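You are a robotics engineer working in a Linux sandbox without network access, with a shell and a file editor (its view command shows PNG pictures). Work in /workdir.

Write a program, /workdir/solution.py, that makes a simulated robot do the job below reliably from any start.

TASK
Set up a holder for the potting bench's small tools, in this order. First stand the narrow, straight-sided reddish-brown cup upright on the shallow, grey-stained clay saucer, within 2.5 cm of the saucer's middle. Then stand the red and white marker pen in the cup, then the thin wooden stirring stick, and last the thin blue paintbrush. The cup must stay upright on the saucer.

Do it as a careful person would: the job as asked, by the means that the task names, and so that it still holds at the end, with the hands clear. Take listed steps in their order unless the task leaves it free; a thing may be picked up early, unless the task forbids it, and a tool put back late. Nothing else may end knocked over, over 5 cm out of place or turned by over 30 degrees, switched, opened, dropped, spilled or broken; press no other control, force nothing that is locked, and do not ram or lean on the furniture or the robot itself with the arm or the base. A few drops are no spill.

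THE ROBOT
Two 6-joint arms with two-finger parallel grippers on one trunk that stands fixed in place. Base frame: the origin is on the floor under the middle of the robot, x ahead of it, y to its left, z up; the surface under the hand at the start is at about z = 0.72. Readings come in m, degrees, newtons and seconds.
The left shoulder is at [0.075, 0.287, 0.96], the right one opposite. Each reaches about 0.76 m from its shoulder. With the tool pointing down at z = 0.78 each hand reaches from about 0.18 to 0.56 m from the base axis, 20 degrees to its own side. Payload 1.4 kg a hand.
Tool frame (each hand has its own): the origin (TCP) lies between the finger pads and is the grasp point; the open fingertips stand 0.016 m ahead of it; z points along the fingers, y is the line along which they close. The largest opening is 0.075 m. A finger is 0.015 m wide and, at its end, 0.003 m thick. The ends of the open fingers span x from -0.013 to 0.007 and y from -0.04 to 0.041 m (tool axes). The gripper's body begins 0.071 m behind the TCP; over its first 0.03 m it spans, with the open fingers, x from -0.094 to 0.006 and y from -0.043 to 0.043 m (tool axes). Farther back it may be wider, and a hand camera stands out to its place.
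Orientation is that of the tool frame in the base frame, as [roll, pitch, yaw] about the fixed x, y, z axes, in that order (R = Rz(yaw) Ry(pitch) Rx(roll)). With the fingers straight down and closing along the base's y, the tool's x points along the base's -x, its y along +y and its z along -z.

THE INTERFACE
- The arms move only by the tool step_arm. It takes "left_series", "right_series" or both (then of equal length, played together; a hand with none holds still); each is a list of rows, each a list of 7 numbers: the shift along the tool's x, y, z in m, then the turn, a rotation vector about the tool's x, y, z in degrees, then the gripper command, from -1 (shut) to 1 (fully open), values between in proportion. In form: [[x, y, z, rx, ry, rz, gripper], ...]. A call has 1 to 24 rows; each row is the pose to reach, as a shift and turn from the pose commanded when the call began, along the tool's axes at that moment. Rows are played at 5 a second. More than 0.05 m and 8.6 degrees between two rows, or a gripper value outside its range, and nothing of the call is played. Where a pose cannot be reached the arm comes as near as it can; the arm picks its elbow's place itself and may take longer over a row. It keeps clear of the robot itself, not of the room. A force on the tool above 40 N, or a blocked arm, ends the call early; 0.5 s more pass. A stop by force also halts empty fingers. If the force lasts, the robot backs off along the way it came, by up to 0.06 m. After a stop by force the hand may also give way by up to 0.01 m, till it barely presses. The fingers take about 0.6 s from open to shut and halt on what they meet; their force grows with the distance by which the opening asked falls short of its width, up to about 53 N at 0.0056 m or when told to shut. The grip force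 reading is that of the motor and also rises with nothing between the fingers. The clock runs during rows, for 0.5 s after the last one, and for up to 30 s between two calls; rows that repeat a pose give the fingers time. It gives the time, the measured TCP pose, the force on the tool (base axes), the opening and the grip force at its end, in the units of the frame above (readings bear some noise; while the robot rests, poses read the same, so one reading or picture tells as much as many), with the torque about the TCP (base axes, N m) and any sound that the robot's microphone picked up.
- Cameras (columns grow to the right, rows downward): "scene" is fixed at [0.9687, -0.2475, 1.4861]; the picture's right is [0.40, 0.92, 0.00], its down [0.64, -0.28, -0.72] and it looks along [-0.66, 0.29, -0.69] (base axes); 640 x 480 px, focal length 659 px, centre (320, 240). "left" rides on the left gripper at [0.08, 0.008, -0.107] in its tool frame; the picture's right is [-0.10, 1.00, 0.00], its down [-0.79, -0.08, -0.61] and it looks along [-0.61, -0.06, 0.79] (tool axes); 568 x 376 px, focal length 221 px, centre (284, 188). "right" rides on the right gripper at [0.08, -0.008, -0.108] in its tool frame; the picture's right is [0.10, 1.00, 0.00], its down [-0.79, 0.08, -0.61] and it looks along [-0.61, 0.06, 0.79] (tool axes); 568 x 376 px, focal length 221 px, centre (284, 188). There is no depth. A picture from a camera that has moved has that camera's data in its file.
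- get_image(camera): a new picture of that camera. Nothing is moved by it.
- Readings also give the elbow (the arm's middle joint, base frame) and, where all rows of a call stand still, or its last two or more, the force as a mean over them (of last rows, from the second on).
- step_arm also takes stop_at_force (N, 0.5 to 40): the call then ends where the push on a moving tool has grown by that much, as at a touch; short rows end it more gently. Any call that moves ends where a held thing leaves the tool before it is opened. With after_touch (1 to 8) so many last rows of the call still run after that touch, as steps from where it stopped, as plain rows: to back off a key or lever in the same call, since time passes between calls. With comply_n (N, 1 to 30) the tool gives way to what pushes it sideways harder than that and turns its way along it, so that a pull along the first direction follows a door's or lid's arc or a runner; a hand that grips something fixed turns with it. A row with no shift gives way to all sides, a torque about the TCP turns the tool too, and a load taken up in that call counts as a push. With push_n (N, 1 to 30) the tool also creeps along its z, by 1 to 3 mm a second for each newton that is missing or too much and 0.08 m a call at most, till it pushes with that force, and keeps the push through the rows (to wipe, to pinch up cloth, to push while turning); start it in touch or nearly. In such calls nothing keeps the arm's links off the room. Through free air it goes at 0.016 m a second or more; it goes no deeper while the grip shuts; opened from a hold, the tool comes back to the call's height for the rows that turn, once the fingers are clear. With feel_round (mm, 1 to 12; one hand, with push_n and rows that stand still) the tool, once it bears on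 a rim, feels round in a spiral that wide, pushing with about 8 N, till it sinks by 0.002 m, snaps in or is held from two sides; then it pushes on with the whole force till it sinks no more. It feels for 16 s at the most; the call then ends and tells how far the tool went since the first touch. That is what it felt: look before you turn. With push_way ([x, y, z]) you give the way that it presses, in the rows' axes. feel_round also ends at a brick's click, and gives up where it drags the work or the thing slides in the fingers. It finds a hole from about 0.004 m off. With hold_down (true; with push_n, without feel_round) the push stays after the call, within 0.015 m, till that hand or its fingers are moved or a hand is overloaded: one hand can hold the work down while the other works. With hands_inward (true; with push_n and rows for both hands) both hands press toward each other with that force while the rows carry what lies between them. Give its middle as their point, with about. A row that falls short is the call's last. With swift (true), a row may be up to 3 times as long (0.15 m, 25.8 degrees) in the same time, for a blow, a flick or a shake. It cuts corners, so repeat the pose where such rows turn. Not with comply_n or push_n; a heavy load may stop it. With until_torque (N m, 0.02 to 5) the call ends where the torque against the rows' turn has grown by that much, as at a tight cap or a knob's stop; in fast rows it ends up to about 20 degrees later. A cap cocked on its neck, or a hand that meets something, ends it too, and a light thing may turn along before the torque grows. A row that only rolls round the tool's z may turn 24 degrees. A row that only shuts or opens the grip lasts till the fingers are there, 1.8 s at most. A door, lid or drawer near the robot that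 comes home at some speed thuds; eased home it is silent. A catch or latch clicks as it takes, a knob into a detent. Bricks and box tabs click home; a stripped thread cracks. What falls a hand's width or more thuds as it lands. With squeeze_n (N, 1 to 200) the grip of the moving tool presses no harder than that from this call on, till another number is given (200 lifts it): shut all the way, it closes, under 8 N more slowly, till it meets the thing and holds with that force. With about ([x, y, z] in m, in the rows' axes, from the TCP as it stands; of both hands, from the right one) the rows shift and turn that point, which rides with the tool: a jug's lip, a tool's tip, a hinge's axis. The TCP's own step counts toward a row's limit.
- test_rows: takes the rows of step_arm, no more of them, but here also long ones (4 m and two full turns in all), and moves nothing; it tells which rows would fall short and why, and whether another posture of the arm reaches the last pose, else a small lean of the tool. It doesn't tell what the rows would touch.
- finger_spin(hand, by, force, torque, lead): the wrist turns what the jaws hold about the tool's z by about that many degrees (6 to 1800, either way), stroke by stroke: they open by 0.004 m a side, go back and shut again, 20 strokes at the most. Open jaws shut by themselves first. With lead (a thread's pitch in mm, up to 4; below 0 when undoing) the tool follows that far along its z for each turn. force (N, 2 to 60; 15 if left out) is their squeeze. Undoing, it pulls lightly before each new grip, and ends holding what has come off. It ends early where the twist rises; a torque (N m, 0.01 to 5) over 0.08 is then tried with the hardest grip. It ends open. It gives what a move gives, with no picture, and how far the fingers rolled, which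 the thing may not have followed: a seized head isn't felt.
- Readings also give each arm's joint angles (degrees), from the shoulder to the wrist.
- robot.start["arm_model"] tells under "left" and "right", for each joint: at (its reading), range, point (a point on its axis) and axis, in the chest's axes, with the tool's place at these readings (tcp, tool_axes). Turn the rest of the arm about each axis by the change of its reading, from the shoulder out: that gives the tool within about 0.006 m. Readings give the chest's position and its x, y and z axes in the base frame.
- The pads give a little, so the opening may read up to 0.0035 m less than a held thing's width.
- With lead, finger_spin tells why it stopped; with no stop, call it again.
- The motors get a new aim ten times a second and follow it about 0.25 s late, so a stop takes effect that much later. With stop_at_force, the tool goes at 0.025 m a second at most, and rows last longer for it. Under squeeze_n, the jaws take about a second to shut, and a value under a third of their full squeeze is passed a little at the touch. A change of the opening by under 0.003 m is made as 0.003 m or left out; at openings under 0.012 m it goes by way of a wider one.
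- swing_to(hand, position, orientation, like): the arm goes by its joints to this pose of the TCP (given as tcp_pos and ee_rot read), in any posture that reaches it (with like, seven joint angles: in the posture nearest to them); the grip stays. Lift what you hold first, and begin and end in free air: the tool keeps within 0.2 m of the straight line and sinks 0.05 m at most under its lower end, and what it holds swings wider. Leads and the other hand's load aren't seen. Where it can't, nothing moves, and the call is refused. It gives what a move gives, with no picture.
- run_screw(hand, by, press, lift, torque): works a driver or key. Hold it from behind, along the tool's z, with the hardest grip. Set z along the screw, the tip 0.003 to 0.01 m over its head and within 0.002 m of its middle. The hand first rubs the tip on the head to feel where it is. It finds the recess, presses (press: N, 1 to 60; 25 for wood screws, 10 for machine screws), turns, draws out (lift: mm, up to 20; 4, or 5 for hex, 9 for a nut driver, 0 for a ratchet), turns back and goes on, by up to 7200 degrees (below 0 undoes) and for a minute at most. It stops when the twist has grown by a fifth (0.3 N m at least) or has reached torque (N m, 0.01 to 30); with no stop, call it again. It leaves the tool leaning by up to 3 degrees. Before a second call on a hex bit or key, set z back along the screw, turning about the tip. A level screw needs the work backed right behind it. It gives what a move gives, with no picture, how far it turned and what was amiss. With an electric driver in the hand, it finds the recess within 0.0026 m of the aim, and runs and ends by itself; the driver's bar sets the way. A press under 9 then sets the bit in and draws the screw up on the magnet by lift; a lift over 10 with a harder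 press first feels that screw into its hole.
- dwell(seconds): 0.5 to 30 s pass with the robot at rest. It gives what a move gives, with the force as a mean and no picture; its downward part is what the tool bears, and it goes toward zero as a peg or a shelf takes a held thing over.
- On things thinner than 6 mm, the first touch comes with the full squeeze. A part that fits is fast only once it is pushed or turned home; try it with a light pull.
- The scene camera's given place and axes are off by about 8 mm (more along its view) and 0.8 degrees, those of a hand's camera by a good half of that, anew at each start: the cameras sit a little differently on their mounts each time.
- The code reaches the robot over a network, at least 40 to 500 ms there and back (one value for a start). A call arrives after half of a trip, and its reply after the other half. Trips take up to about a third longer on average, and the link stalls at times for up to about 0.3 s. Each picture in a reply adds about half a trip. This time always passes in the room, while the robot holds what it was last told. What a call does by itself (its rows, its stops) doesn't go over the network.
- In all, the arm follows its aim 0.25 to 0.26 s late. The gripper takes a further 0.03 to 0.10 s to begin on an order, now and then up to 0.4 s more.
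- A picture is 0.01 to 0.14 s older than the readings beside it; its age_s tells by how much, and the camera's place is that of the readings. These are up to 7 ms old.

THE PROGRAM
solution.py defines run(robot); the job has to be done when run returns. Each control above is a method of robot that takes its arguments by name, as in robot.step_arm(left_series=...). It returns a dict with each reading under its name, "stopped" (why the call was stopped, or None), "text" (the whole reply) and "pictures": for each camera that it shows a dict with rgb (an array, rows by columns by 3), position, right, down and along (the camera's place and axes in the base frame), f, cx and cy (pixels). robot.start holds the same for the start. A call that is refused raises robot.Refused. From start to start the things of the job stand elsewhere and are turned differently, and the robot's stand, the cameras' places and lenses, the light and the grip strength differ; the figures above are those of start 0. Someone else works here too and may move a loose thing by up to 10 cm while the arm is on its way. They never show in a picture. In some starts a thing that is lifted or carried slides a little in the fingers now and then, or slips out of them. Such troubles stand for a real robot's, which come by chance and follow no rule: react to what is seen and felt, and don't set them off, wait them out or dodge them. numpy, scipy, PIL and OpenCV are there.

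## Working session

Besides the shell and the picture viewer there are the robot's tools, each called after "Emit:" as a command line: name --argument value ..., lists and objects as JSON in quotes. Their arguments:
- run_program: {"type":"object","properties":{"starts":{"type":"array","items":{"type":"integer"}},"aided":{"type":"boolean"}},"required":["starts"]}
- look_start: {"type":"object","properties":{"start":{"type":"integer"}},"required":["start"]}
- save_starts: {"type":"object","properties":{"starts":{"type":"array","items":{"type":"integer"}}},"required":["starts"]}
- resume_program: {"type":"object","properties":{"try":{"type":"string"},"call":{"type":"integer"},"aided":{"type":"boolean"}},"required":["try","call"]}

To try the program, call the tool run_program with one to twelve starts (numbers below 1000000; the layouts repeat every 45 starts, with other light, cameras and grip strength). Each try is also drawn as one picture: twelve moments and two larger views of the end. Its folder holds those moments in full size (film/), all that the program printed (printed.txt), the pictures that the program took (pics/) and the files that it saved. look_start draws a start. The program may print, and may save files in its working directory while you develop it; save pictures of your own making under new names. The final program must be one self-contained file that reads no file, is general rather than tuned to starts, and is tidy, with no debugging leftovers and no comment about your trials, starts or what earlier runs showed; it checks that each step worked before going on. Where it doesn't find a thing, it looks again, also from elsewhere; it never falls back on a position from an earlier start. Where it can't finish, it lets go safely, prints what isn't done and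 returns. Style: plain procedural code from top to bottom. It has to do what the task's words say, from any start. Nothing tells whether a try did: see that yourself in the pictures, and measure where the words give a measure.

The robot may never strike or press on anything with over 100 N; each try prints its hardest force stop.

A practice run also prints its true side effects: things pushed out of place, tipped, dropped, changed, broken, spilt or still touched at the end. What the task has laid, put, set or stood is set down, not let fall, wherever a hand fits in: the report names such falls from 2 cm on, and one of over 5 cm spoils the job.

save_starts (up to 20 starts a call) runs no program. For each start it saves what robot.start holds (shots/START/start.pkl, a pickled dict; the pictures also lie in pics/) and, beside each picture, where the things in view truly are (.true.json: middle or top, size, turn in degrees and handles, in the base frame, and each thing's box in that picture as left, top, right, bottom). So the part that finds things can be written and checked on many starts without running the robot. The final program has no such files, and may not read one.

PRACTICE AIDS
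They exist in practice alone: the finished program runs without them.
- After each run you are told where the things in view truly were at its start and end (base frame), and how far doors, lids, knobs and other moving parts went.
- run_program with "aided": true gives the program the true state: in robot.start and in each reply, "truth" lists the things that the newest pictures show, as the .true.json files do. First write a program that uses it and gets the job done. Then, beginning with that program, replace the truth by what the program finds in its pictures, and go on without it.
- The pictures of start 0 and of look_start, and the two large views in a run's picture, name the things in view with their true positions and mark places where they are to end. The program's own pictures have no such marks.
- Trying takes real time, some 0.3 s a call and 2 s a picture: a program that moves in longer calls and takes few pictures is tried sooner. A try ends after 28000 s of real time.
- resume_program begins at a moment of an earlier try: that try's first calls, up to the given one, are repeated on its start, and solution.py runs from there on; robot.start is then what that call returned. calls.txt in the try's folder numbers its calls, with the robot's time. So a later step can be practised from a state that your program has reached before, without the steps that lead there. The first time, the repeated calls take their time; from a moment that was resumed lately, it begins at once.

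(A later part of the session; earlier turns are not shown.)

```bash
cd /workdir && ls -la . src dev runs && cat src/00_head.py src/10_pics.py src/30_things.py
```

```text
.:
total 48
drwxr-xr-x  9 agent agent 4096 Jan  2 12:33 .
drwxr-xr-x 22 root  root  4096 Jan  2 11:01 ..
drwxr-xr-x  2 agent agent 4096 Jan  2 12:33 dev
drwxr-xr-x  2 agent agent 4096 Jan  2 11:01 pics
drwxr-xr-x  4 agent agent 4096 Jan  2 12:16 runs
drwxr-xr-x 62 agent agent 4096 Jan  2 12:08 shots
-rw-r--r--  1 agent agent 5047 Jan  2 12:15 solution.py
drwxr-xr-x  2 agent agent 4096 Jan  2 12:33 src
drwxr-xr-x  3 agent agent 4096 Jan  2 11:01 start0
drwxr-xr-x  2 agent agent 4096 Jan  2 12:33 tmp
-rw-r--r--  1 agent agent  862 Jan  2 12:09 tools_sheet.py

dev:
total 72
drwxr-xr-x 2 agent agent 4096 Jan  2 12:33 .
drwxr-xr-x 9 agent agent 4096 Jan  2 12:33 ..
-rw-r--r-- 1 agent agent 2438 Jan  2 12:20 ba.py
-rw-r--r-- 1 agent agent 1688 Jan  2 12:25 col1.py
-rw-r--r-- 1 agent agent  115 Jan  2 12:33 core.py
-rw-r--r-- 1 agent agent 1260 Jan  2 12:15 exp1.py
-rw-r--r-- 1 agent agent 4057 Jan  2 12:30 fing.py
-rw-r--r-- 1 agent agent 1009 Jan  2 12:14 geom.py
-rw-r--r-- 1 agent agent 2414 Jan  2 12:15 kin.py
-rw-r--r-- 1 agent agent 1684 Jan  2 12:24 look1.py
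-rw-r--r-- 1 agent agent 1029 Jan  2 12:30 look2.py
-rwxr-xr-x 1 agent agent  104 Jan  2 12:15 mk.sh
-rw-r--r-- 1 agent agent 1781 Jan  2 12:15 mot.py
-rw-r--r-- 1 agent agent  592 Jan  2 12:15 reach1.py
-rw-r--r-- 1 agent agent 4930 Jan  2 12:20 reg.py
-rw-r--r-- 1 agent agent  905 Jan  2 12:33 t_find.py
-rw-r--r-- 1 agent agent  352 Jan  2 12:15 truth.py

runs:
total 16
drwxr-xr-x 4 agent agent 4096 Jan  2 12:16 .
drwxr-xr-x 9 agent agent 4096 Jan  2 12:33 ..
drwxr-xr-x 4 agent agent 4096 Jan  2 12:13 004_start0
drwxr-xr-x 4 agent agent 4096 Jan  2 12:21 005_start0

src:
total 28
drwxr-xr-x 2 agent agent 4096 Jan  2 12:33 .
drwxr-xr-x 9 agent agent 4096 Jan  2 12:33 ..
-rw-r--r-- 1 agent agent 4082 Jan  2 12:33 00_head.py
-rw-r--r-- 1 agent agent 4350 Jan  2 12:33 10_pics.py
-rw-r--r-- 1 agent agent 6839 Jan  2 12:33 30_things.py
"""Stand the cup on the saucer, then the marker, the stick and the brush in the cup.

The bench's texture serves as a map: every hand picture is matched to it, which gives the
true pose of that hand whatever its motors read. Things are found by fitting their outlines
to the pictures, and every grasp and path is chosen among sampled ones for reach and room.
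A thing's pose is its foot (the middle of one end) and its axis. Units are m and rad.
"""
from types import SimpleNamespace as Record

import cv2
import numpy as np
from scipy import ndimage
from scipy.optimize import least_squares
from scipy.spatial.transform import Rotation

BENCH = 0.72
UP = np.array([0.0, 0.0, 1.0])
HANDS = ("left", "right")
OTHER = {"left": "right", "right": "left"}
DEG = np.pi / 180
RNG = np.random.default_rng(0)


# ---------------------------------------------------------------- geometry and kinematics

ARM_BASE = {"left": np.array([0.06, 0.3, 0.96]), "right": np.array([0.06, -0.3, 0.96])}
SHOULDER, UPPER_ARM, FOREARM, FOREARM_KINK, WRIST_LINK = 0.02, 0.264, 0.2522, 13.76 * DEG, 0.074
WRIST_TO_TCP = np.array([0.044, 0.0, 0.1663])
JOINT_LOW = np.array([-148, -88, 26, -88, -88, -118]) * DEG
JOINT_HIGH = np.array([148, 118, 175, 88, 88, 118]) * DEG
FULL_OPENING = 0.075


def dot(a, b):
    return np.einsum("...i,...i->...", a, b)


def norm(v):
    return np.sqrt(dot(v, v))


def unit(v):
    return v / np.maximum(norm(v), 1e-9)[..., None]


def turn(rotvec):
    return Rotation.from_rotvec(rotvec).as_matrix()


def rotvec(R):
    return Rotation.from_matrix(R).as_rotvec()


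def apply(R, v):
    return np.einsum("...ij,...j->...i", R, v)


def heading(angle):
    """The level unit vector at that azimuth."""
    return np.stack([np.cos(angle), np.sin(angle), np.zeros_like(angle)], -1)


def azimuth(v):
    return np.arctan2(v[..., 1], v[..., 0])


def forward(hand, q):
    """TCP position, tool axes, and the shoulder, elbow, fourth joint, wrist and fifth axis."""
    q1, q2, q3, q4, q5, q6 = (q[..., i, None] for i in range(6))
    out, side = heading(q1[..., 0]), heading(q1[..., 0] + np.pi / 2)

    def link(angle):
        return np.sin(angle) * out + np.cos(angle) * UP

    pitch = q2 + q3 + q4
    shoulder = ARM_BASE[hand] + SHOULDER * out
    elbow = shoulder + UPPER_ARM * link(q2)
    fourth = elbow + FOREARM * link(q2 + q3 - FOREARM_KINK)
    wrist = fourth + WRIST_LINK * link(pitch)
    z = np.cos(q5) * link(pitch) + np.sin(q5) * side
    fifth_axis = link(pitch + np.pi / 2)
    x = np.cos(q6) * fifth_axis + np.sin(q6) * np.cross(z, fifth_axis)
    R = np.stack([x, np.cross(z, x), z], -1)
    return wrist + R @ WRIST_TO_TCP, R, (shoulder, elbow, fourth, wrist, fifth_axis)


def inverse(hand, p, R):
    """Elbow-up joint angles. Out of reach, the third one falls below its range."""
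    wrist = p - R @ WRIST_TO_TCP - ARM_BASE[hand]
    q1 = azimuth(wrist)
    out, side = heading(q1), heading(q1 + np.pi / 2)
    x, z = R[..., 0], R[..., 2]
    q5 = np.arcsin(np.clip(dot(z, side), -1, 1))
    pitch = np.arctan2(dot(z, out), z[..., 2]) % (2 * np.pi)
    fifth_axis = np.cos(pitch)[..., None] * out - np.sin(pitch)[..., None] * UP
    q6 = np.arctan2(dot(x, np.cross(z, fifth_axis)), dot(x, fifth_axis))
    far = dot(wrist, out) - SHOULDER - WRIST_LINK * np.sin(pitch)
    high = wrist[..., 2] - WRIST_LINK * np.cos(pitch)
    cosine = (far**2 + high**2 - UPPER_ARM**2 - FOREARM**2) / (2 * UPPER_ARM * FOREARM)
    bend = np.arccos(np.clip(cosine, -1, 1))
    q2 = np.arctan2(far, high) - np.arctan2(FOREARM * np.sin(bend), UPPER_ARM + FOREARM * np.cos(bend))
    q3 = bend + FOREARM_KINK
    return np.stack([q1, q2, q3, pitch - q2 - q3, q5, q6], -1)


def joint_room(q):
    return np.minimum(q - JOINT_LOW, JOINT_HIGH - q).min(-1)


def pose_gap(pose, start):
    """Shift and rotation vector, in base axes, from one pose to another."""
    return np.concatenate([pose[0] - start[0], rotvec(pose[1] @ np.swapaxes(start[1], -1, -2))], -1)


def jacobian(hand, q):
    return pose_gap(forward(hand, q + 1e-5 * np.eye(6)), forward(hand, q)).T / 1e-5


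# ---------------------------------------------------------------- pictures

RED, CLAY, WOOD, BLUE, WHITE, LIGHT = range(6)
HUES = ((0, 16, 0.45), (-32, 24, 0.25), (-74, 36, 0.18), (120, 35, 0.25))  # hue, half width, full chroma
GUTTER = 3
GRIPPER_IN_PICTURE = np.array([[205, 130], [365, 130], [510, 255], [460, 376], [110, 376], [60, 255]])


def project(camera, points):
    seen = (points - camera.t) @ camera.R
    return camera.centre + camera.f * seen[..., :2] / np.maximum(seen[..., 2:], 1e-4)


def back_project(camera, pixels, height=BENCH):
    """Where the pixels' rays meet a level plane; rays that miss it end far away."""
    flat = (pixels - camera.centre) / camera.f
    rays = np.concatenate([flat, np.ones_like(flat[..., :1])], -1) @ camera.R.T
    return camera.t + rays * (height - camera.t[2]) / np.minimum(rays[..., 2:], -1e-3)


def shifted(camera, change):
    """The camera moved by a shift and a rotation vector."""
    return Record(t=camera.t + change[:3], R=turn(change[3:6]) @ camera.R, f=camera.f, centre=camera.centre)


def in_work_area(points):
    return (points[..., 0] > 0.1) & (points[..., 0] < 0.9) & (np.abs(points[..., 1]) < 0.7)


def make_view(name, picture):
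    """A picture as colour maps, white-balanced on the bench, with the pose of its camera."""
    axes = np.stack([picture["right"], picture["down"], picture["along"]], 1)
    view = Record(name=name, t=np.array(picture["position"], float), R=Rotation.from_matrix(axes).as_matrix(),
                  f=picture["f"], centre=np.array([picture["cx"], picture["cy"]]) - 0.5)
    rgb = cv2.GaussianBlur(picture["rgb"].astype(np.float32), (0, 0), 0.5) + 8
    rows, columns = view.shape = rgb.shape[:2]
    view.open = np.ones(view.shape, np.uint8)
    if name in HANDS:
        cv2.fillPoly(view.open, [GRIPPER_IN_PICTURE], 0)
    grey = rgb.mean(2)
    colour = np.log(np.dstack([rgb[..., 0] / rgb[..., 1], rgb[..., 2] / rgb[..., 1], grey]))
    middling = (grey > 100) & (grey < 215)
    pixels = np.dstack(np.meshgrid(np.arange(columns), np.arange(rows)))
    bench = middling & (view.open > 0) & in_work_area(back_project(view, pixels))
    sample = colour[bench if bench.sum() > 2000 else grey >= np.median(grey)][::7]
    white = np.median(sample, 0)
    off_white = norm(sample[:, :2] - white[:2])
    white = np.median(sample[off_white <= np.median(off_white)], 0)
    a, b, light = np.moveaxis(colour - white, -1, 0)
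    hue, chroma = np.degrees(np.arctan2(b, a)), np.hypot(a, b)
    maps = [np.clip(2 - 2 * np.abs(hue - middle) / half, 0, 1) * np.clip((chroma - 0.04) / full, 0, 1)
            for middle, half, full in HUES]
    maps[WOOD] *= np.clip(3 + 4 * light, 0, 1)
    maps.append(np.clip(light / 0.35, 0, 1) * np.clip(2 - chroma / 0.17, 0, 1))
    maps.append(light)
    view.maps = np.stack(maps).astype(np.float32)
    view.softened = {}
    blurred = cv2.GaussianBlur(colour - white, (0, 0), 0.9)
    bare = (norm(blurred[..., :2]) < 0.11) & (blurred[..., 2] > -0.65) & (grey < 240) & (view.open > 0)
    view.bare = cv2.morphologyEx(bare.astype(np.uint8), cv2.MORPH_CLOSE, np.ones((3, 3), np.uint8))
    return view


def read_maps(view, pixels, channel, blur):
    """The colour maps at those pixels, one channel for each column; NaN outside the picture."""
    if blur not in view.softened:
        maps = [cv2.GaussianBlur(m, (0, 0), blur) if blur else m for m in view.maps]
        view.softened[blur] = np.vstack([np.pad(m, GUTTER, constant_values=np.nan) for m in maps])
    rows, columns = view.shape
    u = np.clip(pixels[..., 0], -2, columns + 1) + GUTTER
    v = np.clip(pixels[..., 1], -2, rows + 1) + GUTTER + channel * (rows + 2 * GUTTER)
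    return cv2.remap(view.softened[blur], u.astype(np.float32), v.astype(np.float32), cv2.INTER_LINEAR)


def climb(score, x, spread, blurs=(2, 2, 1, 1, 0, 0, 0), tries=200):
    """Maximise score(candidates, blur) by sampling ever closer round the best ones."""
    spread = np.diag(np.square(spread))
    for blur in blurs:
        candidates = RNG.multivariate_normal(x, spread, tries, method="cholesky")
        candidates[0] = x
        best = candidates[np.argsort(-score(candidates, blur))[:max(10, tries // 40)]]
        x = np.average(best, 0, 0.75 ** np.arange(len(best)))
        spread = 0.2 * spread + 0.7 * np.cov(best.T)
    return x, score(x[None], 0)[0]


# ---------------------------------------------------------------- finding things

def sides(start, end, radii, count, channel, weight=1.0):
    """Outline samples (height, radius, angle, channel, weight) along both sides of a round body."""
    return [(start + (end - start) * k, np.interp(k, (0, 1), radii), angle, channel, weight)
            for k in (np.arange(count) + 0.5) / count for angle in (0, np.pi)]


def arc(height, radius, first, last, count, channel, weight=1.0):
    """Outline samples on a circle; 90 degrees is where it bulges toward the top in a picture."""
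    return [(height, radius, angle * DEG, channel, weight) for angle in np.linspace(first, last, count)]


def shape(length, radius, tint, tint_at, outline):
    outline = np.array(outline, np.float32)
    outline[:, 4] /= np.abs(outline[:, 4]).sum()
    return Record(length=length, radius=radius, tint=tint, tint_at=tint_at, outline=outline.T)


CUP_BORE, CUP_FLOOR, SAUCER_FLOOR = 0.026, 0.005, 0.005
SHAPES = {
    "cup": shape(0.08, 0.03, CLAY, 0.05,
                 sides(0.005, 0.078, (0.03, 0.03), 8, CLAY) + arc(0.079, 0.03, 15, 165, 9, CLAY)
                 + arc(0.001, 0.03, 200, 340, 7, CLAY, 0.7) + arc(0.08, CUP_BORE, 10, 350, 18, LIGHT, -0.7)),
    "saucer": shape(0.02, 0.07, CLAY, 0.01,
                    arc(0.02, 0.07, -20, 200, 24, CLAY) + arc(0.02, 0.07, 210, 330, 10, CLAY, 0.3)
                    + arc(0.02, 0.07, 205, 335, 12, LIGHT, 0.7)),
    "marker": shape(0.135, 0.009, RED, 0.022,
                    sides(0.003, 0.044, (0.009, 0.009), 5, RED) + sides(0.05, 0.126, (0.0085, 0.0085), 7, WHITE, 0.8)
                    + sides(0.129, 0.135, (0.007, 0.007), 1, RED) + arc(0.001, 0.007, 240, 300, 3, RED)
                    + arc(0.135, 0.006, 60, 120, 3, RED)),
    "stick": shape(0.181, 0.004, WOOD, 0.09,
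                   sides(0, 0.181, (0.004, 0.004), 16, WOOD) + arc(0, 0.003, 270, 270, 1, WOOD, 3)
                   + arc(0.181, 0.003, 90, 90, 1, WOOD, 3)),
    "brush": shape(0.225, 0.0045, BLUE, 0.09,
                   sides(0, 0.13, (0.0017, 0.0045), 11, BLUE) + sides(0.13, 0.165, (0.0045, 0.0037), 4, BLUE)
                   + sides(0.199, 0.217, (0.003, 0.002), 2, WOOD) + arc(0, 0.001, 270, 270, 1, BLUE, 2)
                   + arc(0.165, 0.001, 90, 90, 1, BLUE, 4)),
}
RODS = ("marker", "stick", "brush")


def outline_score(name, foot, axis, view, blur):
    """How well each pose's outline parts the thing's colours from the rest, from 0 to about 1."""
    height, radius, angle, channel, weight = SHAPES[name].outline
    foot, axis = ((foot - view.t) @ view.R).astype(np.float32), (axis @ view.R).astype(np.float32)
    middle = foot + axis * (SHAPES[name].length / 2)
    sight, across = unit(middle), unit(np.cross(axis, middle))
    endwise = dot(axis, sight)[:, None]
    upward = unit(axis - endwise * sight)
    bulge = np.cross(axis, across)
    bulge *= np.where(dot(bulge, upward) < 0, -1, 1).astype(np.float32)[:, None]
    cos, sin = np.cos(angle), np.sin(angle)
    is_side = np.abs(sin) < 1e-3
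    tangent = 1 / np.sqrt(np.maximum(1 - (radius / np.maximum(np.abs(dot(foot, bulge)), 1e-3)[:, None]) ** 2, 0.5))
    sideways = radius * cos * np.where(is_side, tangent, 1)
    flat_cos = cos * (np.abs(endwise) + 0.05)
    step = (1.3 + 1.2 * blur) * middle[:, 2:] / view.f
    pair = []
    for reach in (-np.minimum(step, np.where(is_side, radius, 1)), step):
        reach = reach / np.hypot(flat_cos, sin)
        x, y, z = (foot[:, i, None] + height * axis[:, i, None] + (sideways + reach * flat_cos) * across[:, i, None]
                   + radius * sin * bulge[:, i, None] + reach * sin * upward[:, i, None] for i in range(3))
        scale = view.f / np.maximum(z, 1e-4)
        pair.append(read_maps(view, np.dstack([x * scale, y * scale]) + view.centre, channel, blur))
    inside, outside = pair
    contrast = np.where(channel == LIGHT, np.clip(2.5 * (inside - outside), -1, 1), inside - 1.4 * outside)
    return np.nan_to_num(contrast) @ weight


def fit(name, views, to_pose, starts, spread, penalty=None, keep=4):
    """The pose to_pose(x) that fits all views best, searched from the most promising starts."""
    def score(x, blur):
        foot, axis = to_pose(x)
        total = sum(outline_score(name, foot, axis, view, blur) for view in views)
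        return total - penalty(x) if penalty else total

    rough = np.concatenate([score(starts[i:i + 4000], 2) for i in range(0, len(starts), 4000)])
    found = []
    for _ in range(keep):
        x = starts[np.argmax(rough)]
        found.append(climb(score, x, spread))
        rough[norm((starts - x) / spread) < 3] = -np.inf
    x = climb(score, max(found, key=lambda f: f[1])[0], 0.4 * np.array(spread), (1, 0, 0, 0, 0))[0]
    foot, axis = to_pose(x[None])
    scores = [outline_score(name, foot, axis, view, 0)[0] for view in views]
    return Record(foot=foot[0], axis=axis[0], x=x, scores=scores, quality=max(scores))


def tinted_spots(name, views, height, count):
    """Random points on a level plane that show the thing's main colour in one of the views."""
    spots = [np.array([[0.4, 0.0, height]])]
    for view in views:
        tint = view.maps[SHAPES[name].tint]
        if name in RODS:
            tint = tint - cv2.GaussianBlur(tint, (0, 0), 10)
        points = back_project(view, np.argwhere(tint > 0.3)[:, ::-1], height)
        spots.append(points[in_work_area(points)])
    spots = np.unique(np.round(np.concatenate(spots) / 0.002), axis=0) * 0.002
    return spots[RNG.integers(len(spots), size=count)]


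def find_lying(name, views, near=None):
    """A thing that lies on the bench, anywhere or close to a pose."""
    body = SHAPES[name]

    def to_pose(x):
        axis = heading(x[:, 2])
        return np.c_[x[:, :2], np.full(len(x), BENCH + body.radius)] - body.tint_at * axis, axis

    if near is None:
        starts = np.c_[tinted_spots(name, views, BENCH + body.radius, 30000)[:, :2], RNG.uniform(-np.pi, np.pi, 30000)]
    else:
        x = np.r_[(near.foot + body.tint_at * near.axis)[:2], azimuth(near.axis)]
        starts = x + RNG.normal(size=(1000, 3)) * [0.004, 0.004, 0.04]
    return fit(name, views, to_pose, starts, [0.005, 0.005, 0.04], keep=6 if near is None else 1)


def find_standing(name, views, height, near=None):
    """The cup or the saucer, upright at that height, anywhere or close to a point."""
    def to_pose(x):
        return np.c_[x, np.full(len(x), height)], np.tile(UP, (len(x), 1))

    if near is None:
        starts = tinted_spots(name, views, height + SHAPES[name].tint_at, 12000)[:, :2]
        starts = starts + RNG.normal(size=starts.shape) * SHAPES[name].radius / 3
    else:
        starts = near[:2] + RNG.normal(size=(1000, 2)) * 0.01
    return fit(name, views, to_pose, starts, [0.004, 0.004], keep=4 if near is None else 1)
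```

```bash
cd /workdir && cat dev/kin.py dev/mot.py dev/mk.sh dev/exp1.py dev/core.py dev/truth.py dev/t_find.py
```

```text
import numpy as np
from scipy.spatial.transform import Rotation as Rot
UP=np.array([0.,0.,1.])
BASE={'left':np.array([0.06,0.3,0.96]),'right':np.array([0.06,-0.3,0.96])}
SH,L1,L2,KINK,L3=0.02,0.264,0.2522,np.radians(13.76),0.074
WRIST=np.array([0.044,0,0.1663])
LO=np.radians([-148,-88,2,-88,-88,-118]); HI=np.radians([148,118,175,88,88,118])
def dot(a,b): return np.sum(a*b,-1)
def ik(hand,p,R):
    w=p-R@WRIST-BASE[hand]
    q1=np.arctan2(w[...,1],w[...,0]); c,s=np.cos(q1),np.sin(q1)
    rad=np.stack([c,s,0*c],-1); lat=np.stack([-s,c,0*c],-1)
    x,z=R[...,0],R[...,2]
    q5=np.arcsin(np.clip(dot(z,lat),-1,1))
    psi=np.arctan2(dot(z,rad),z[...,2])%(2*np.pi)
    x0=np.cos(psi)[...,None]*rad-np.sin(psi)[...,None]*UP
    q6=np.arctan2(dot(x,np.cross(z,x0)),dot(x,x0))
    r=dot(w,rad)-SH-L3*np.sin(psi); h=w[...,2]-L3*np.cos(psi)
    d=np.hypot(r,h)
    cb=(d*d-L1*L1-L2*L2)/(2*L1*L2)
    bend=np.arccos(np.clip(cb,-1,1))
    q2=np.arctan2(r,h)-np.arctan2(L2*np.sin(bend),L1+L2*np.cos(bend))
    q3=bend+KINK
    q=np.stack([q1,q2,q3,psi-q2-q3,q5,q6],-1)
    m=np.minimum(q-LO,HI-q).min(-1)
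    return q,np.degrees(m),L1+L2-d
def fk(hand,q):
    q=np.asarray(q,float); q1,q2,q3,q4,q5,q6=[q[...,i,None] for i in range(6)]
    c,s=np.cos(q1),np.sin(q1)
    rad=np.concatenate([c,s,0*c],-1); lat=np.concatenate([-s,c,0*c],-1)
    d=lambda a:np.sin(a)*rad+np.cos(a)*UP
    sh=BASE[hand]+SH*rad; el=sh+L1*d(q2); j4=el+L2*d(q2+q3-KINK)
    psi=q2+q3+q4; w=j4+L3*d(psi)
    z=np.cos(q5)*d(psi)+np.sin(q5)*lat
    x0=np.cos(psi)*rad-np.sin(psi)*UP
    x=np.cos(q6)*x0+np.sin(q6)*np.cross(z,x0)
    R=np.stack([x,np.cross(z,x),z],-1)
    return w+R@WRIST,R,np.stack([sh,el,j4,w],-2)
def eul(e): return Rot.from_euler('xyz',e,degrees=True).as_matrix()
def tool(az,pitch,roll=0):
    """azimuth of the hand, lean forward from straight down, turn about own z (deg)"""
    return (Rot.from_euler('z',az,degrees=True)*Rot.from_euler('y',180-pitch,degrees=True)*Rot.from_euler('z',roll,degrees=True)).as_matrix()
if __name__=='__main__':
    import pickle
    for i in [0,1,37]:
        s=pickle.load(open(f'/workdir/shots/{i}/start.pkl','rb'))
        for h in BASE:
            p=np.array(s[h+'_tcp_pos']);R=eul(s[h+'_ee_rot'])
            q,m,sl=ik(h,p,R); p2,R2,_=fk(h,q)
            print(np.degrees(q).round(1),s[h+'_joint angles'],abs(p2-p).max(),abs(R2-R).max())
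    print(tool(0,0).round(2),tool(0,60).round(2))
import pickle
CMD={}; GRIP={'left':1.,'right':1.}; LAST={}; LOG=[]
def rd(h): return np.array(LAST[h+'_tcp_pos']),eul(LAST[h+'_ee_rot'])
def rv(R): return Rot.from_matrix(R).as_rotvec(degrees=True)
def init(robot):
    LAST.update(robot.start)
    for h in BASE:
        p,R=rd(h); R=tool(0,0)
        LAST.update(robot.swing_to(hand=h,position=list(p),orientation=[180,0,180])); CMD[h]=(p,R)
def play(robot,h,poses,**kw):
    for k in range(0,len(poses),24):
        p0,R0=CMD[h]
        rows=[[*(R0.T@(p-p0)),*rv(R0.T@R),GRIP[h]] for p,R in poses[k:k+24]]
        r=robot.step_arm(**{h+'_series':[[float(v) for v in row] for row in rows]},**kw); LAST.update(r)
        CMD[h]=poses[k:k+24][-1]
        if r['stopped']: print('STOP',r['stopped']); return r
    return r
def jmove(robot,h,p,R,step=0.035,ang=7):
    q0=ik(h,*CMD[h])[0]; q1,m,sl=ik(h,np.array(p),R)
    if m<0 or sl<0: print('unreachable',h,p,m,sl); return False
    P,RR,_=fk(h,q0+np.linspace(0,1,101)[:,None]*(q1-q0))
    dl=np.maximum(np.linalg.norm(np.diff(P,axis=0),axis=1)/step,np.linalg.norm(rv(RR[:-1].transpose(0,2,1)@RR[1:]),axis=1)/ang)
    n=max(1,int(np.ceil(dl.max()*100)))
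    P,RR,_=fk(h,q0+np.linspace(0,1,n+1)[1:,None]*(q1-q0))
    play(robot,h,list(zip(P,RR))+[(P[-1],RR[-1])]*2); return True
def grip(robot,h,g,**kw):
    GRIP[h]=g; return play(robot,h,[CMD[h]]*2,**kw)
def snap(robot,cams,tag=''):
    e={'tag':tag,'read':{k:v for k,v in LAST.items() if k not in('pictures','text')},'cmd':dict(CMD),'pics':{}}
    for c in cams: e['pics'][c]=robot.get_image(camera=c)['pictures'][c]
    LOG.append(e)
def err(h):
    p,R=rd(h); return ((p-CMD[h][0])*1000).round(1),rv(R@CMD[h][1].T).round(1),LAST[h+'_wrist_force']
def azim(h,p): d=np.array(p)-BASE[h]; return np.degrees(np.arctan2(d[1],d[0]))
#!/bin/bash
cd /workdir; (sed '/^if __name__/,$d' dev/kin.py; cat dev/mot.py; cat dev/$1) > solution.py
def run(robot):
    init(robot)
    snap(robot,['scene','left','right'],'start')
    h='left'
    seq=[([0.36,0.05,0.90],0,0,0),([0.36,0.05,0.80],0,0,0),([0.36,0.05,0.77],0,0,60),([0.36,0.05,0.77],0,0,-60),([0.36,0.05,0.77],0,0,-100),([0.36,0.05,0.77],0,0,100),
         ([0.30,0.0,0.78],0,-15,0),([0.42,0.10,0.80],0,20,0),([0.55,0.1,0.85],0,40,0),([0.55,0.1,0.90],0,60,0),([0.55,0.1,0.92],0,80,0),([0.55,0.1,0.92],0,60,90),([0.55,0.1,0.92],0,60,-90),
         ([0.50,0.1,0.92],60,60,0),([0.50,0.1,0.92],-50,60,0),([0.45,0.1,0.92],-80,60,180),([0.45,0.1,0.92],0,20,0),([0.36,0.05,0.80],0,0,0),([0.3,0.3,0.95],0,0,0)]
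    for p,da,al,ro in seq:
        if jmove(robot,h,p,tool(azim(h,p)+da,al,ro)):
            print(h,p,da,al,ro,*err(h)); snap(robot,['left','scene'],str((h,p,da,al,ro)))
    h='right'
    seq=[([0.36,-0.1,0.90],0,0,0),([0.33,-0.1,0.80],0,0,0),([0.33,-0.1,0.78],0,0,60),([0.33,-0.1,0.78],0,0,-60),([0.33,-0.05,0.78],0,-10,0),([0.42,-0.05,0.85],0,20,0),([0.6,-0.1,0.88],0,50,0),([0.55,0.0,0.92],0,80,0),([0.42,-0.05,0.9],0,20,0)]
    for p,da,al,ro in seq:
        if jmove(robot,h,p,tool(azim(h,p)+da,al,ro)):
            print(h,p,da,al,ro,*err(h)); snap(robot,['right','scene'],str((h,p,da,al,ro)))
    pickle.dump(LOG,open('log.pkl','wb'))
import glob,os
for _f in sorted(glob.glob('/workdir/src/[0-9]*.py')):
    exec(compile(open(_f).read(),_f,'exec'))
import json,numpy as np
def truth(i):
    T={}
    for c in ['scene','left','right']:
        for t in json.load(open(f'/workdir/shots/{i}/pics/000_{c}.true.json'))['things']:
            T.setdefault(t['name'],t)
    return T
def axis(t):
    a=np.radians(t['yaw']+(90 if t['name']=='stirring stick' else 0)); return np.array([np.cos(a),np.sin(a),0])
import sys; sys.path.insert(0,'/workdir/dev'); sys.path.insert(0,'/workdir')
from core import *
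import truth as TR, pickle, time
NM={'cup':'stick cup','saucer':'clay saucer','marker':'marker pen','stick':'stirring stick','brush':'art brush'}
for i in range(int(sys.argv[1]),int(sys.argv[2])):
    s=pickle.load(open(f'/workdir/shots/{i}/start.pkl','rb')); T=TR.truth(i); t0=time.time()
    v=make_view('scene',s['pictures']['scene']); o=f'{i:2d}'
    for n in NM:
        r=find_lying(n,[v]) if n in RODS else find_standing(n,[v],BENCH)
        c=r.foot+r.axis*SHAPES[n].length/2; e=(c-T[NM[n]]['centre'])[:2]*1000
        a=np.degrees(azimuth(r.axis)-azimuth(TR.axis(T[NM[n]]))); a=(a+90)%180-90 if n=='stick' else (a+180*(n=='marker')+180)%360-180
        o+=f' | {n[:3]} {e[0]:4.0f} {e[1]:4.0f} '+(f'{a:4.0f} ' if n in RODS else '')+f'q{r.quality:.2f}'
    print(o,'%.1fs'%(time.time()-t0),flush=True)
```

```bash
cd /workdir && cat dev/reg.py dev/ba.py dev/fing.py tools_sheet.py
```

```text
import numpy as np, cv2, pickle, sys
from scipy.optimize import least_squares
sys.path.insert(0,'/workdir/dev')
from kin import *
ZT=0.72
def camof(p): return dict(t=np.array(p['position'],float),R=Rot.from_matrix(np.stack([p['right'],p['down'],p['along']],1)).as_matrix(),f=p['f'],c=np.array([p['cx'],p['cy']])-0.5)
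def proj(cam,P):
    d=(P-cam['t'])@cam['R']; z=np.maximum(d[...,2:],1e-4)
    return cam['c']+cam['f']*d[...,:2]/z
def ray(cam,uv):
    d=(uv-cam['c'])/cam['f']; return np.concatenate([d,np.ones_like(d[...,:1])],-1)@cam['R'].T
def hit(cam,uv,z):
    d=ray(cam,np.asarray(uv,float)); return cam['t']+d*((z-cam['t'][2])/d[...,2:])
RES=0.0015; X0,Y0=0.0,-0.7; NX,NY=620,900
GX,GY=np.meshgrid(X0+RES*np.arange(NX),Y0+RES*np.arange(NY),indexing='ij')
GRID=np.stack([GX,GY,0*GX+ZT],-1)
def ortho(rgb,cam,mask=None):
    g=np.log(rgb.astype(np.float32).mean(2)+8)
    uv=proj(cam,GRID).astype(np.float32)
    d=GRID-cam['t']; dist=np.linalg.norm(d,axis=-1); depth=d@cam['R'][:,2]
    ok=(depth>0.02)&(-d[...,2]/dist>0.3)
    m=np.ones(g.shape,np.float32) if mask is None else mask.astype(np.float32)
    ok&=cv2.remap(m,uv[...,0],uv[...,1],cv2.INTER_LINEAR)>0.99
    fp=RES*cam['f']/np.maximum(depth,0.02)
    a=cv2.remap(g,uv[...,0],uv[...,1],cv2.INTER_LINEAR); b=cv2.remap(cv2.GaussianBlur(g,(0,0),1.2),uv[...,0],uv[...,1],cv2.INTER_LINEAR)
    w=np.clip((fp-1)/1.5,0,1).astype(np.float32); o=a*(1-w)+b*w
    k=ok.astype(np.float32)
    bl=lambda s:cv2.GaussianBlur(o*k,(0,0),s)/np.maximum(cv2.GaussianBlur(k,(0,0),s),1e-3)
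    return (bl(1.0)-bl(7))*k,ok
def tablemask(rgb):
    f=cv2.GaussianBlur(rgb.astype(np.float32),(0,0),1.0)+4
    l=np.log(f); a=l[...,0]-l[...,1]; b=l[...,2]-l[...,1]
    g=f.mean(2); sel=(g>90)&(g<200)
    a0,b0=np.median(a[sel]),np.median(b[sel])
    m=(np.hypot(a-a0,b-b0)<0.13)&(g>0.5*np.median(g[sel]))&(g<235)
    m=cv2.morphologyEx(m.astype(np.uint8),cv2.MORPH_CLOSE,np.ones((3,3),np.uint8))
    return cv2.erode(m,np.ones((5,5),np.uint8))>0
def match(A,okA,B,okB,half,search,stride):
    out=[]
    full=cv2.boxFilter(okA.astype(np.float32),-1,(2*half+1,)*2)>0.85
    full&=cv2.boxFilter(okB.astype(np.float32),-1,(2*half+1,)*2)>0.6
    m=half+search
    for i in range(m,NX-m,stride):
        for j in range(m,NY-m,stride):
            if not full[i,j]: continue
            r=cv2.matchTemplate(B[i-m:i+m+1,j-m:j+m+1],A[i-half:i+half+1,j-half:j+half+1],cv2.TM_CCOEFF_NORMED)
            _,s,_,(b,a)=cv2.minMaxLoc(r)
            if s<0.45 or not(0<a<2*search and 0<b<2*search): continue
            da=0.5*(r[a-1,b]-r[a+1,b])/(r[a-1,b]-2*s+r[a+1,b]-1e-9); db=0.5*(r[a,b-1]-r[a,b+1])/(r[a,b-1]-2*s+r[a,b+1]-1e-9)
            out.append((i,j,i+a+da-search,j+b+db-search,s))
    o=np.array(out).reshape(-1,5)
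    f=lambda v:np.c_[X0+RES*v[:,0],Y0+RES*v[:,1],np.full(len(v),ZT)]
    return f(o[:,:2]),f(o[:,2:4]),o[:,4]
def moved(cam,x): return dict(cam,t=cam['t']+x[:3],R=Rot.from_rotvec(x[3:6]).as_matrix()@cam['R'])
def handmask(shape):
    m=np.ones(shape[:2],np.uint8)
    cv2.fillPoly(m,[np.array([[228,135],[245,165],[245,260],[325,260],[330,130],[350,130],[500,260],[450,376],[120,376],[70,260]])],0)
    return m>0
def register(rgb,cam,M,okM,verbose=False):
    mask=tablemask(rgb)&handmask(rgb.shape)
    for it,(half,search,stride) in enumerate([(18,36,16),(14,10,12),(12,4,10),(12,3,10)]):
        A,ok=ortho(rgb,cam,mask)
        Pa,Pb,s=match(A,ok,M,okM,half,search,stride)
        if len(s)<8: return None
        uv=proj(cam,Pa)
        if it==0:
            H,inl=cv2.findHomography(Pa[:,:2]*1000,Pb[:,:2]*1000,cv2.RANSAC,5.0)
            if H is None: return None
            k=inl[:,0]>0; uv,Pb=uv[k],Pb[k]
        res=lambda x:((hit(moved(cam,x),uv,ZT)-Pb)[:,:2]/0.0007).ravel()
        sol=least_squares(res,np.zeros(6),loss='cauchy' if it else 'soft_l1',x_scale=[.001]*3+[.005]*3)
        cam=moved(cam,sol.x); e=np.linalg.norm(sol.fun.reshape(-1,2),axis=1)*0.7
        if verbose: print('  ',it,len(s),len(uv),np.median(e).round(2),np.median(s).round(2))
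    k=e<2
    return cam,uv[k],Pb[k],np.median(e),len(e)
if __name__=='__main__':
    import time
    L=pickle.load(open(sys.argv[1],'rb'))
    sp=L[0]['pics']['scene']; sc=camof(sp)
    M,okM=ortho(sp['rgb'],sc,tablemask(sp['rgb']))
    cv2.imwrite('/workdir/tmp/map.png',np.clip(128+M*900,0,255)*okM)
    out=[]
    for i,e in enumerate(L):
        for h in ('left','right'):
            if h not in e['pics']: continue
            p=e['pics'][h]; c0=camof(p); t=time.time()
            r=register(p['rgb'],c0,M,okM)
            if r is None: print(i,h,e['tag'],'fail'); continue
            c,uv,P,me,n=r
            print(i,h,e['tag'],'dt',((c['t']-c0['t'])*1000).round(1),'dR',Rot.from_matrix(c['R']@c0['R'].T).as_rotvec(degrees=True).round(2),'n',len(uv),n,'e',me.round(2),'%.1fs'%(time.time()-t))
            out.append((i,h,c0,c,uv,proj(sc,P)))
    pickle.dump((sc,out),open(sys.argv[1]+'.reg','wb'))
from reg import *
from truth import *
L=pickle.load(open(sys.argv[1],'rb')); sc,V=pickle.load(open(sys.argv[1]+'.reg','rb'))
V=[v for v in V if len(v[4])>40]
rng=np.random.default_rng(0)
D=[]
for i,h,c0,c,uv,suv in V:
    r=L[i]['read']; p,R=np.array(r[h+'_tcp_pos']),eul(r[h+'_ee_rot'])
    k=rng.permutation(len(uv))[:80]
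    D.append(dict(i=i,h=h,q=ik(h,p,R)[0],mt=R.T@(c0['t']-p),mR=R.T@c0['R'],c=c,uv=uv[k],suv=suv[k]))
for h in BASE:
    d=[x for x in D if x['h']==h]
    print(h,np.array([x['mt'] for x in d]).mean(0).round(4),np.array([x['mt'] for x in d]).std(0).round(4),np.array([rv for rv in [Rot.from_matrix(x['mR']).as_rotvec(degrees=True) for x in d]]).std(0))
def cam_model(d,x):
    o=6+12*(d['h']=='right'); a=x[o:o+12]
    p,R,_=fk(d['h'],d['q']+a[:6])
    return dict(d['c'],t=p+R@(d['mt']+a[6:9]),R=R@Rot.from_rotvec(a[9:12]).as_matrix()@d['mR'])
def und(cam,uv,k1):
    n=(uv-cam['c'])/cam['f']; return cam['c']+cam['f']*n*(1+k1*(n*n).sum(1,keepdims=True))
# free cameras first
def res0(x):
    s=moved(sc,np.r_[0,0,0,x[:2],0]); out=[]
    for n,d in enumerate(D):
        c=moved(d['c'],x[6+6*n:12+6*n]); c['f']=c['f']*(1+x[2])
        out.append((hit(c,und(c,d['uv'],x[3]),ZT)-hit(s,und(s,d['suv'],x[4]),ZT))[:,:2].ravel()/0.0004)
    return np.concatenate(out+[x[5:6]])
sol=least_squares(res0,np.zeros(6+6*len(D)),loss='soft_l1',x_scale=0.003)
print('free: tilt',np.degrees(sol.x[:2]),'f,k1,k1s',sol.x[2:5],'med',np.median(abs(sol.fun))*0.4)
def res(x):
    s=moved(sc,x[:6]); out=[]
    for d in D:
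        out.append((hit(cam_model(d,x),d['uv'],ZT)-hit(s,d['suv'],ZT))[:,:2].ravel()/0.001)
    sig=np.r_[[0.008]*3,[0.014]*3,np.tile(np.r_[[0.01]*3,[0.05]*3,[0.004]*3,[0.008]*3],2)]
    return np.concatenate(out+[x/sig*3])
sol=least_squares(res,np.zeros(30),loss='soft_l1',x_scale=0.003); x=sol.x
print('scene',(x[:3]*1000).round(1),np.degrees(x[3:6]).round(2),'med',np.median(abs(sol.fun)))
for o in (6,18): print('dq',np.degrees(x[o:o+6]).round(2),'mount',(x[o+6:o+9]*1000).round(1),np.degrees(x[o+9:o+12]).round(2))
s=moved(sc,x[:6])
for d in D:
    c=cam_model(d,x); P=hit(s,d['suv'],ZT)
    so=least_squares(lambda y:((hit(moved(c,y),d['uv'],ZT)-P)[:,:2]/0.0004).ravel(),np.zeros(6),loss='soft_l1',x_scale=0.003)
    print(d['i'],d['h'],np.degrees(d['q']).round(0),(so.x[:3]*1000).round(1),np.degrees(so.x[3:]).round(2),(np.median(abs(so.fun))*0.4).round(2))
pickle.dump((s,x),open(sys.argv[1]+'.ba','wb'))
from reg import *
from scipy.ndimage import map_coordinates
from scipy.sparse import lil_matrix
sys.path.insert(0,'/workdir'); from tools_sheet import sheet
D=[]
for i in range(60):
    s=pickle.load(open(f'/workdir/shots/{i}/start.pkl','rb'))
    for h in BASE:
        p,R=np.array(s[h+'_tcp_pos']),eul(s[h+'_ee_rot']); cam=camof(s['pictures'][h])
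        cam=dict(cam,t=R.T@(cam['t']-p),R=R.T@cam['R'])
        g=cv2.GaussianBlur(s['pictures'][h]['rgb'].astype(np.float32).mean(2),(0,0),0.7)
        D.append(dict(i=i,h=h,cam=cam,g=g,lg=np.log(g+8),w=s[h+'_grip_width'],rgb=s['pictures'][h]['rgb']))
ZO=np.array([12,7,0,-11,-20,-32,-44])*1e-3
XI=np.array([-8,-12,-16,-20,-27,-34])*1e-3
m0=np.r_[np.interp(-ZO,[-0.016,0.02,0.06],[0.003,0.011,0.028]),np.interp(-XI,[0.005,0.05],[0.016,-0.036]),0.0005,0.015]
def model(m,w):
    P=[];N=[]
    for sg in (1,-1):
        for z,t in zip(ZO,m): P.append([0.007,sg*(w/2+t),z]); N.append([0,sg,0.3])
        for x,z in zip(XI,m[len(ZO):]): P.append([x,sg*(w/2+m[-2]),z]); N.append([0,-sg,0])
        P.append([0.007,sg*(w/2+0.0015),m[-1]]); N.append([0.6,0,0.8])
    return np.array(P),np.array(N,float)
def probes(cam,P,N):
    a=proj(cam,P); n=proj(cam,P+1e-4*N)-a; return a,n/np.linalg.norm(n,axis=1,keepdims=True)
def samp(g,uv): return map_coordinates(g,[uv[...,1],uv[...,0]],order=1,mode='nearest')
def coarse(d,m):
    P,N=model(m,d['w']); a,n=probes(d['cam'],P,N); best=(-9,None); rng=np.random.default_rng(0); mu=np.zeros(3)
    for sig,de in [(0.005,3),(0.002,2),(0.001,1.5)]:
        X=mu+rng.normal(size=(1500,3))*sig
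        uv=proj(d['cam'],P[None]-X[:,None]); sc=np.clip(samp(d['lg'],uv+de*n)-samp(d['lg'],uv-de*n),-0.2,0.6).mean(1)
        mu=X[np.argsort(-sc)[:10]].mean(0)
    return mu,sc.max()
m=m0.copy(); X=np.zeros((len(D),6))
for k,d in enumerate(D): X[k,:3],d['s']=coarse(d,m)
good=[k for k,d in enumerate(D) if d['s']>0.3]; print(len(good),np.percentile([d['s'] for d in D],[0,10,50,90]))
for it,rad in enumerate([5,4,3,2,2,2]):
    obs=[]
    for k in good:
        d=D[k]; P,N=model(m,d['w']); a,n=probes(moved(d['cam'],X[k]),P,N)
        o=np.arange(-rad,rad+.01,0.1); uv=a[:,None]+o[None,:,None]*n[:,None]
        c=samp(d['lg'],uv+n[:,None])-samp(d['lg'],uv-n[:,None]); c2=samp(d['g'],uv+n[:,None])-samp(d['g'],uv-n[:,None]); j=c2.argmax(1); r=np.arange(len(j))
        obs.append((uv[r,j],n,(c[r,j]>0.25)&(j>0)&(j<len(o)-1)))
    nm=len(m); npt=len(obs[0][1])
    def res(x):
        out=[]
        for n_,(k,(uv,n,ok)) in enumerate(zip(good,obs)):
            y=x[nm+6*n_:nm+6*n_+6]; P,_=model(x[:nm],D[k]['w'])
            out+= [((proj(moved(D[k]['cam'],y),P)-uv)*n).sum(1)*ok/0.3, y/np.r_[[0.004]*3,[0.006]*3]]
        return np.concatenate(out+[(x[nm-2:nm]-[0.0005,0.015])/[0.001,0.01]])
    S=lil_matrix((len(good)*(npt+6)+2,nm+6*len(good))); S[:,:nm]=1
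    for n_ in range(len(good)): S[n_*(npt+6):(n_+1)*(npt+6),nm+6*n_:nm+6*n_+6]=1
    sol=least_squares(res,np.r_[m,X[good].ravel()],jac_sparsity=S,loss='soft_l1',x_scale=0.001,max_nfev=12)
    m=sol.x[:nm]; X[good]=sol.x[nm:].reshape(-1,6)
    print('mean',X[good].mean(0)*1000); X[good]-=X[good].mean(0)
    m=least_squares(lambda mm:res(np.r_[mm,X[good].ravel()]),m,loss='soft_l1',x_scale=0.001).x; print(m[-2:],np.median(abs(res(np.r_[m,X[good].ravel()])))*.3)
    print(it,np.median(abs(sol.fun))*0.3)
print('outer',list(zip((ZO*1000).round(),(m[:len(ZO)]*1000).round(1)))); print('inner',list(zip(XI*1000,(m[len(ZO):]*1000).round(1))))
for h in BASE:
    k=[k for k in good if D[k]['h']==h]; print(h,(X[k,:3].mean(0)*1000).round(1),(X[k,:3].std(0)*1000).round(1),np.degrees(X[k,3:].mean(0)).round(2),np.degrees(X[k,3:].std(0)).round(2))
print((X[:2,:3]*1000).round(1),np.degrees(X[:2,3:]).round(2))
ims=[]
for k in [0,1,26,27]:
    d=D[k]; im=cv2.resize(d['rgb'][120:300,110:500,::-1],None,fx=2.4,fy=2.4,interpolation=cv2.INTER_CUBIC)
    for u,v in proj(moved(d['cam'],X[k]),model(m,d['w'])[0]): cv2.circle(im,(int((u-110+.5)*2.4),int((v-120+.5)*2.4)),1,(0,255,0),-1)
    ims.append(im)
sheet(ims,'../tmp/a.png',2)
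import sys, cv2, numpy as np
def sheet(paths, out, cols=3, scale=1.0, labels=None):
    ims=[]
    for i,p in enumerate(paths):
        im=cv2.imread(p) if isinstance(p,str) else p.copy()
        if scale!=1: im=cv2.resize(im,None,fx=scale,fy=scale,interpolation=cv2.INTER_AREA if scale<1 else cv2.INTER_CUBIC)
        if labels: cv2.putText(im,str(labels[i]),(4,18),0,0.6,(0,255,255),2)
        ims.append(im)
    h=max(i.shape[0] for i in ims); w=max(i.shape[1] for i in ims)
    rows=(len(ims)+cols-1)//cols
    S=np.zeros((rows*h,cols*w,3),np.uint8)
    for i,im in enumerate(ims):
        r,c=divmod(i,cols); S[r*h:r*h+im.shape[0],c*w:c*w+im.shape[1]]=im
    cv2.imwrite(out,S)
if __name__=='__main__':
    for k in range(4):
        ids=list(range(k*12,k*12+12))
        sheet([f'shots/{i}/pics/000_scene.png' for i in ids],f'tmp/sheet{k}.png',4,0.75,ids)
```

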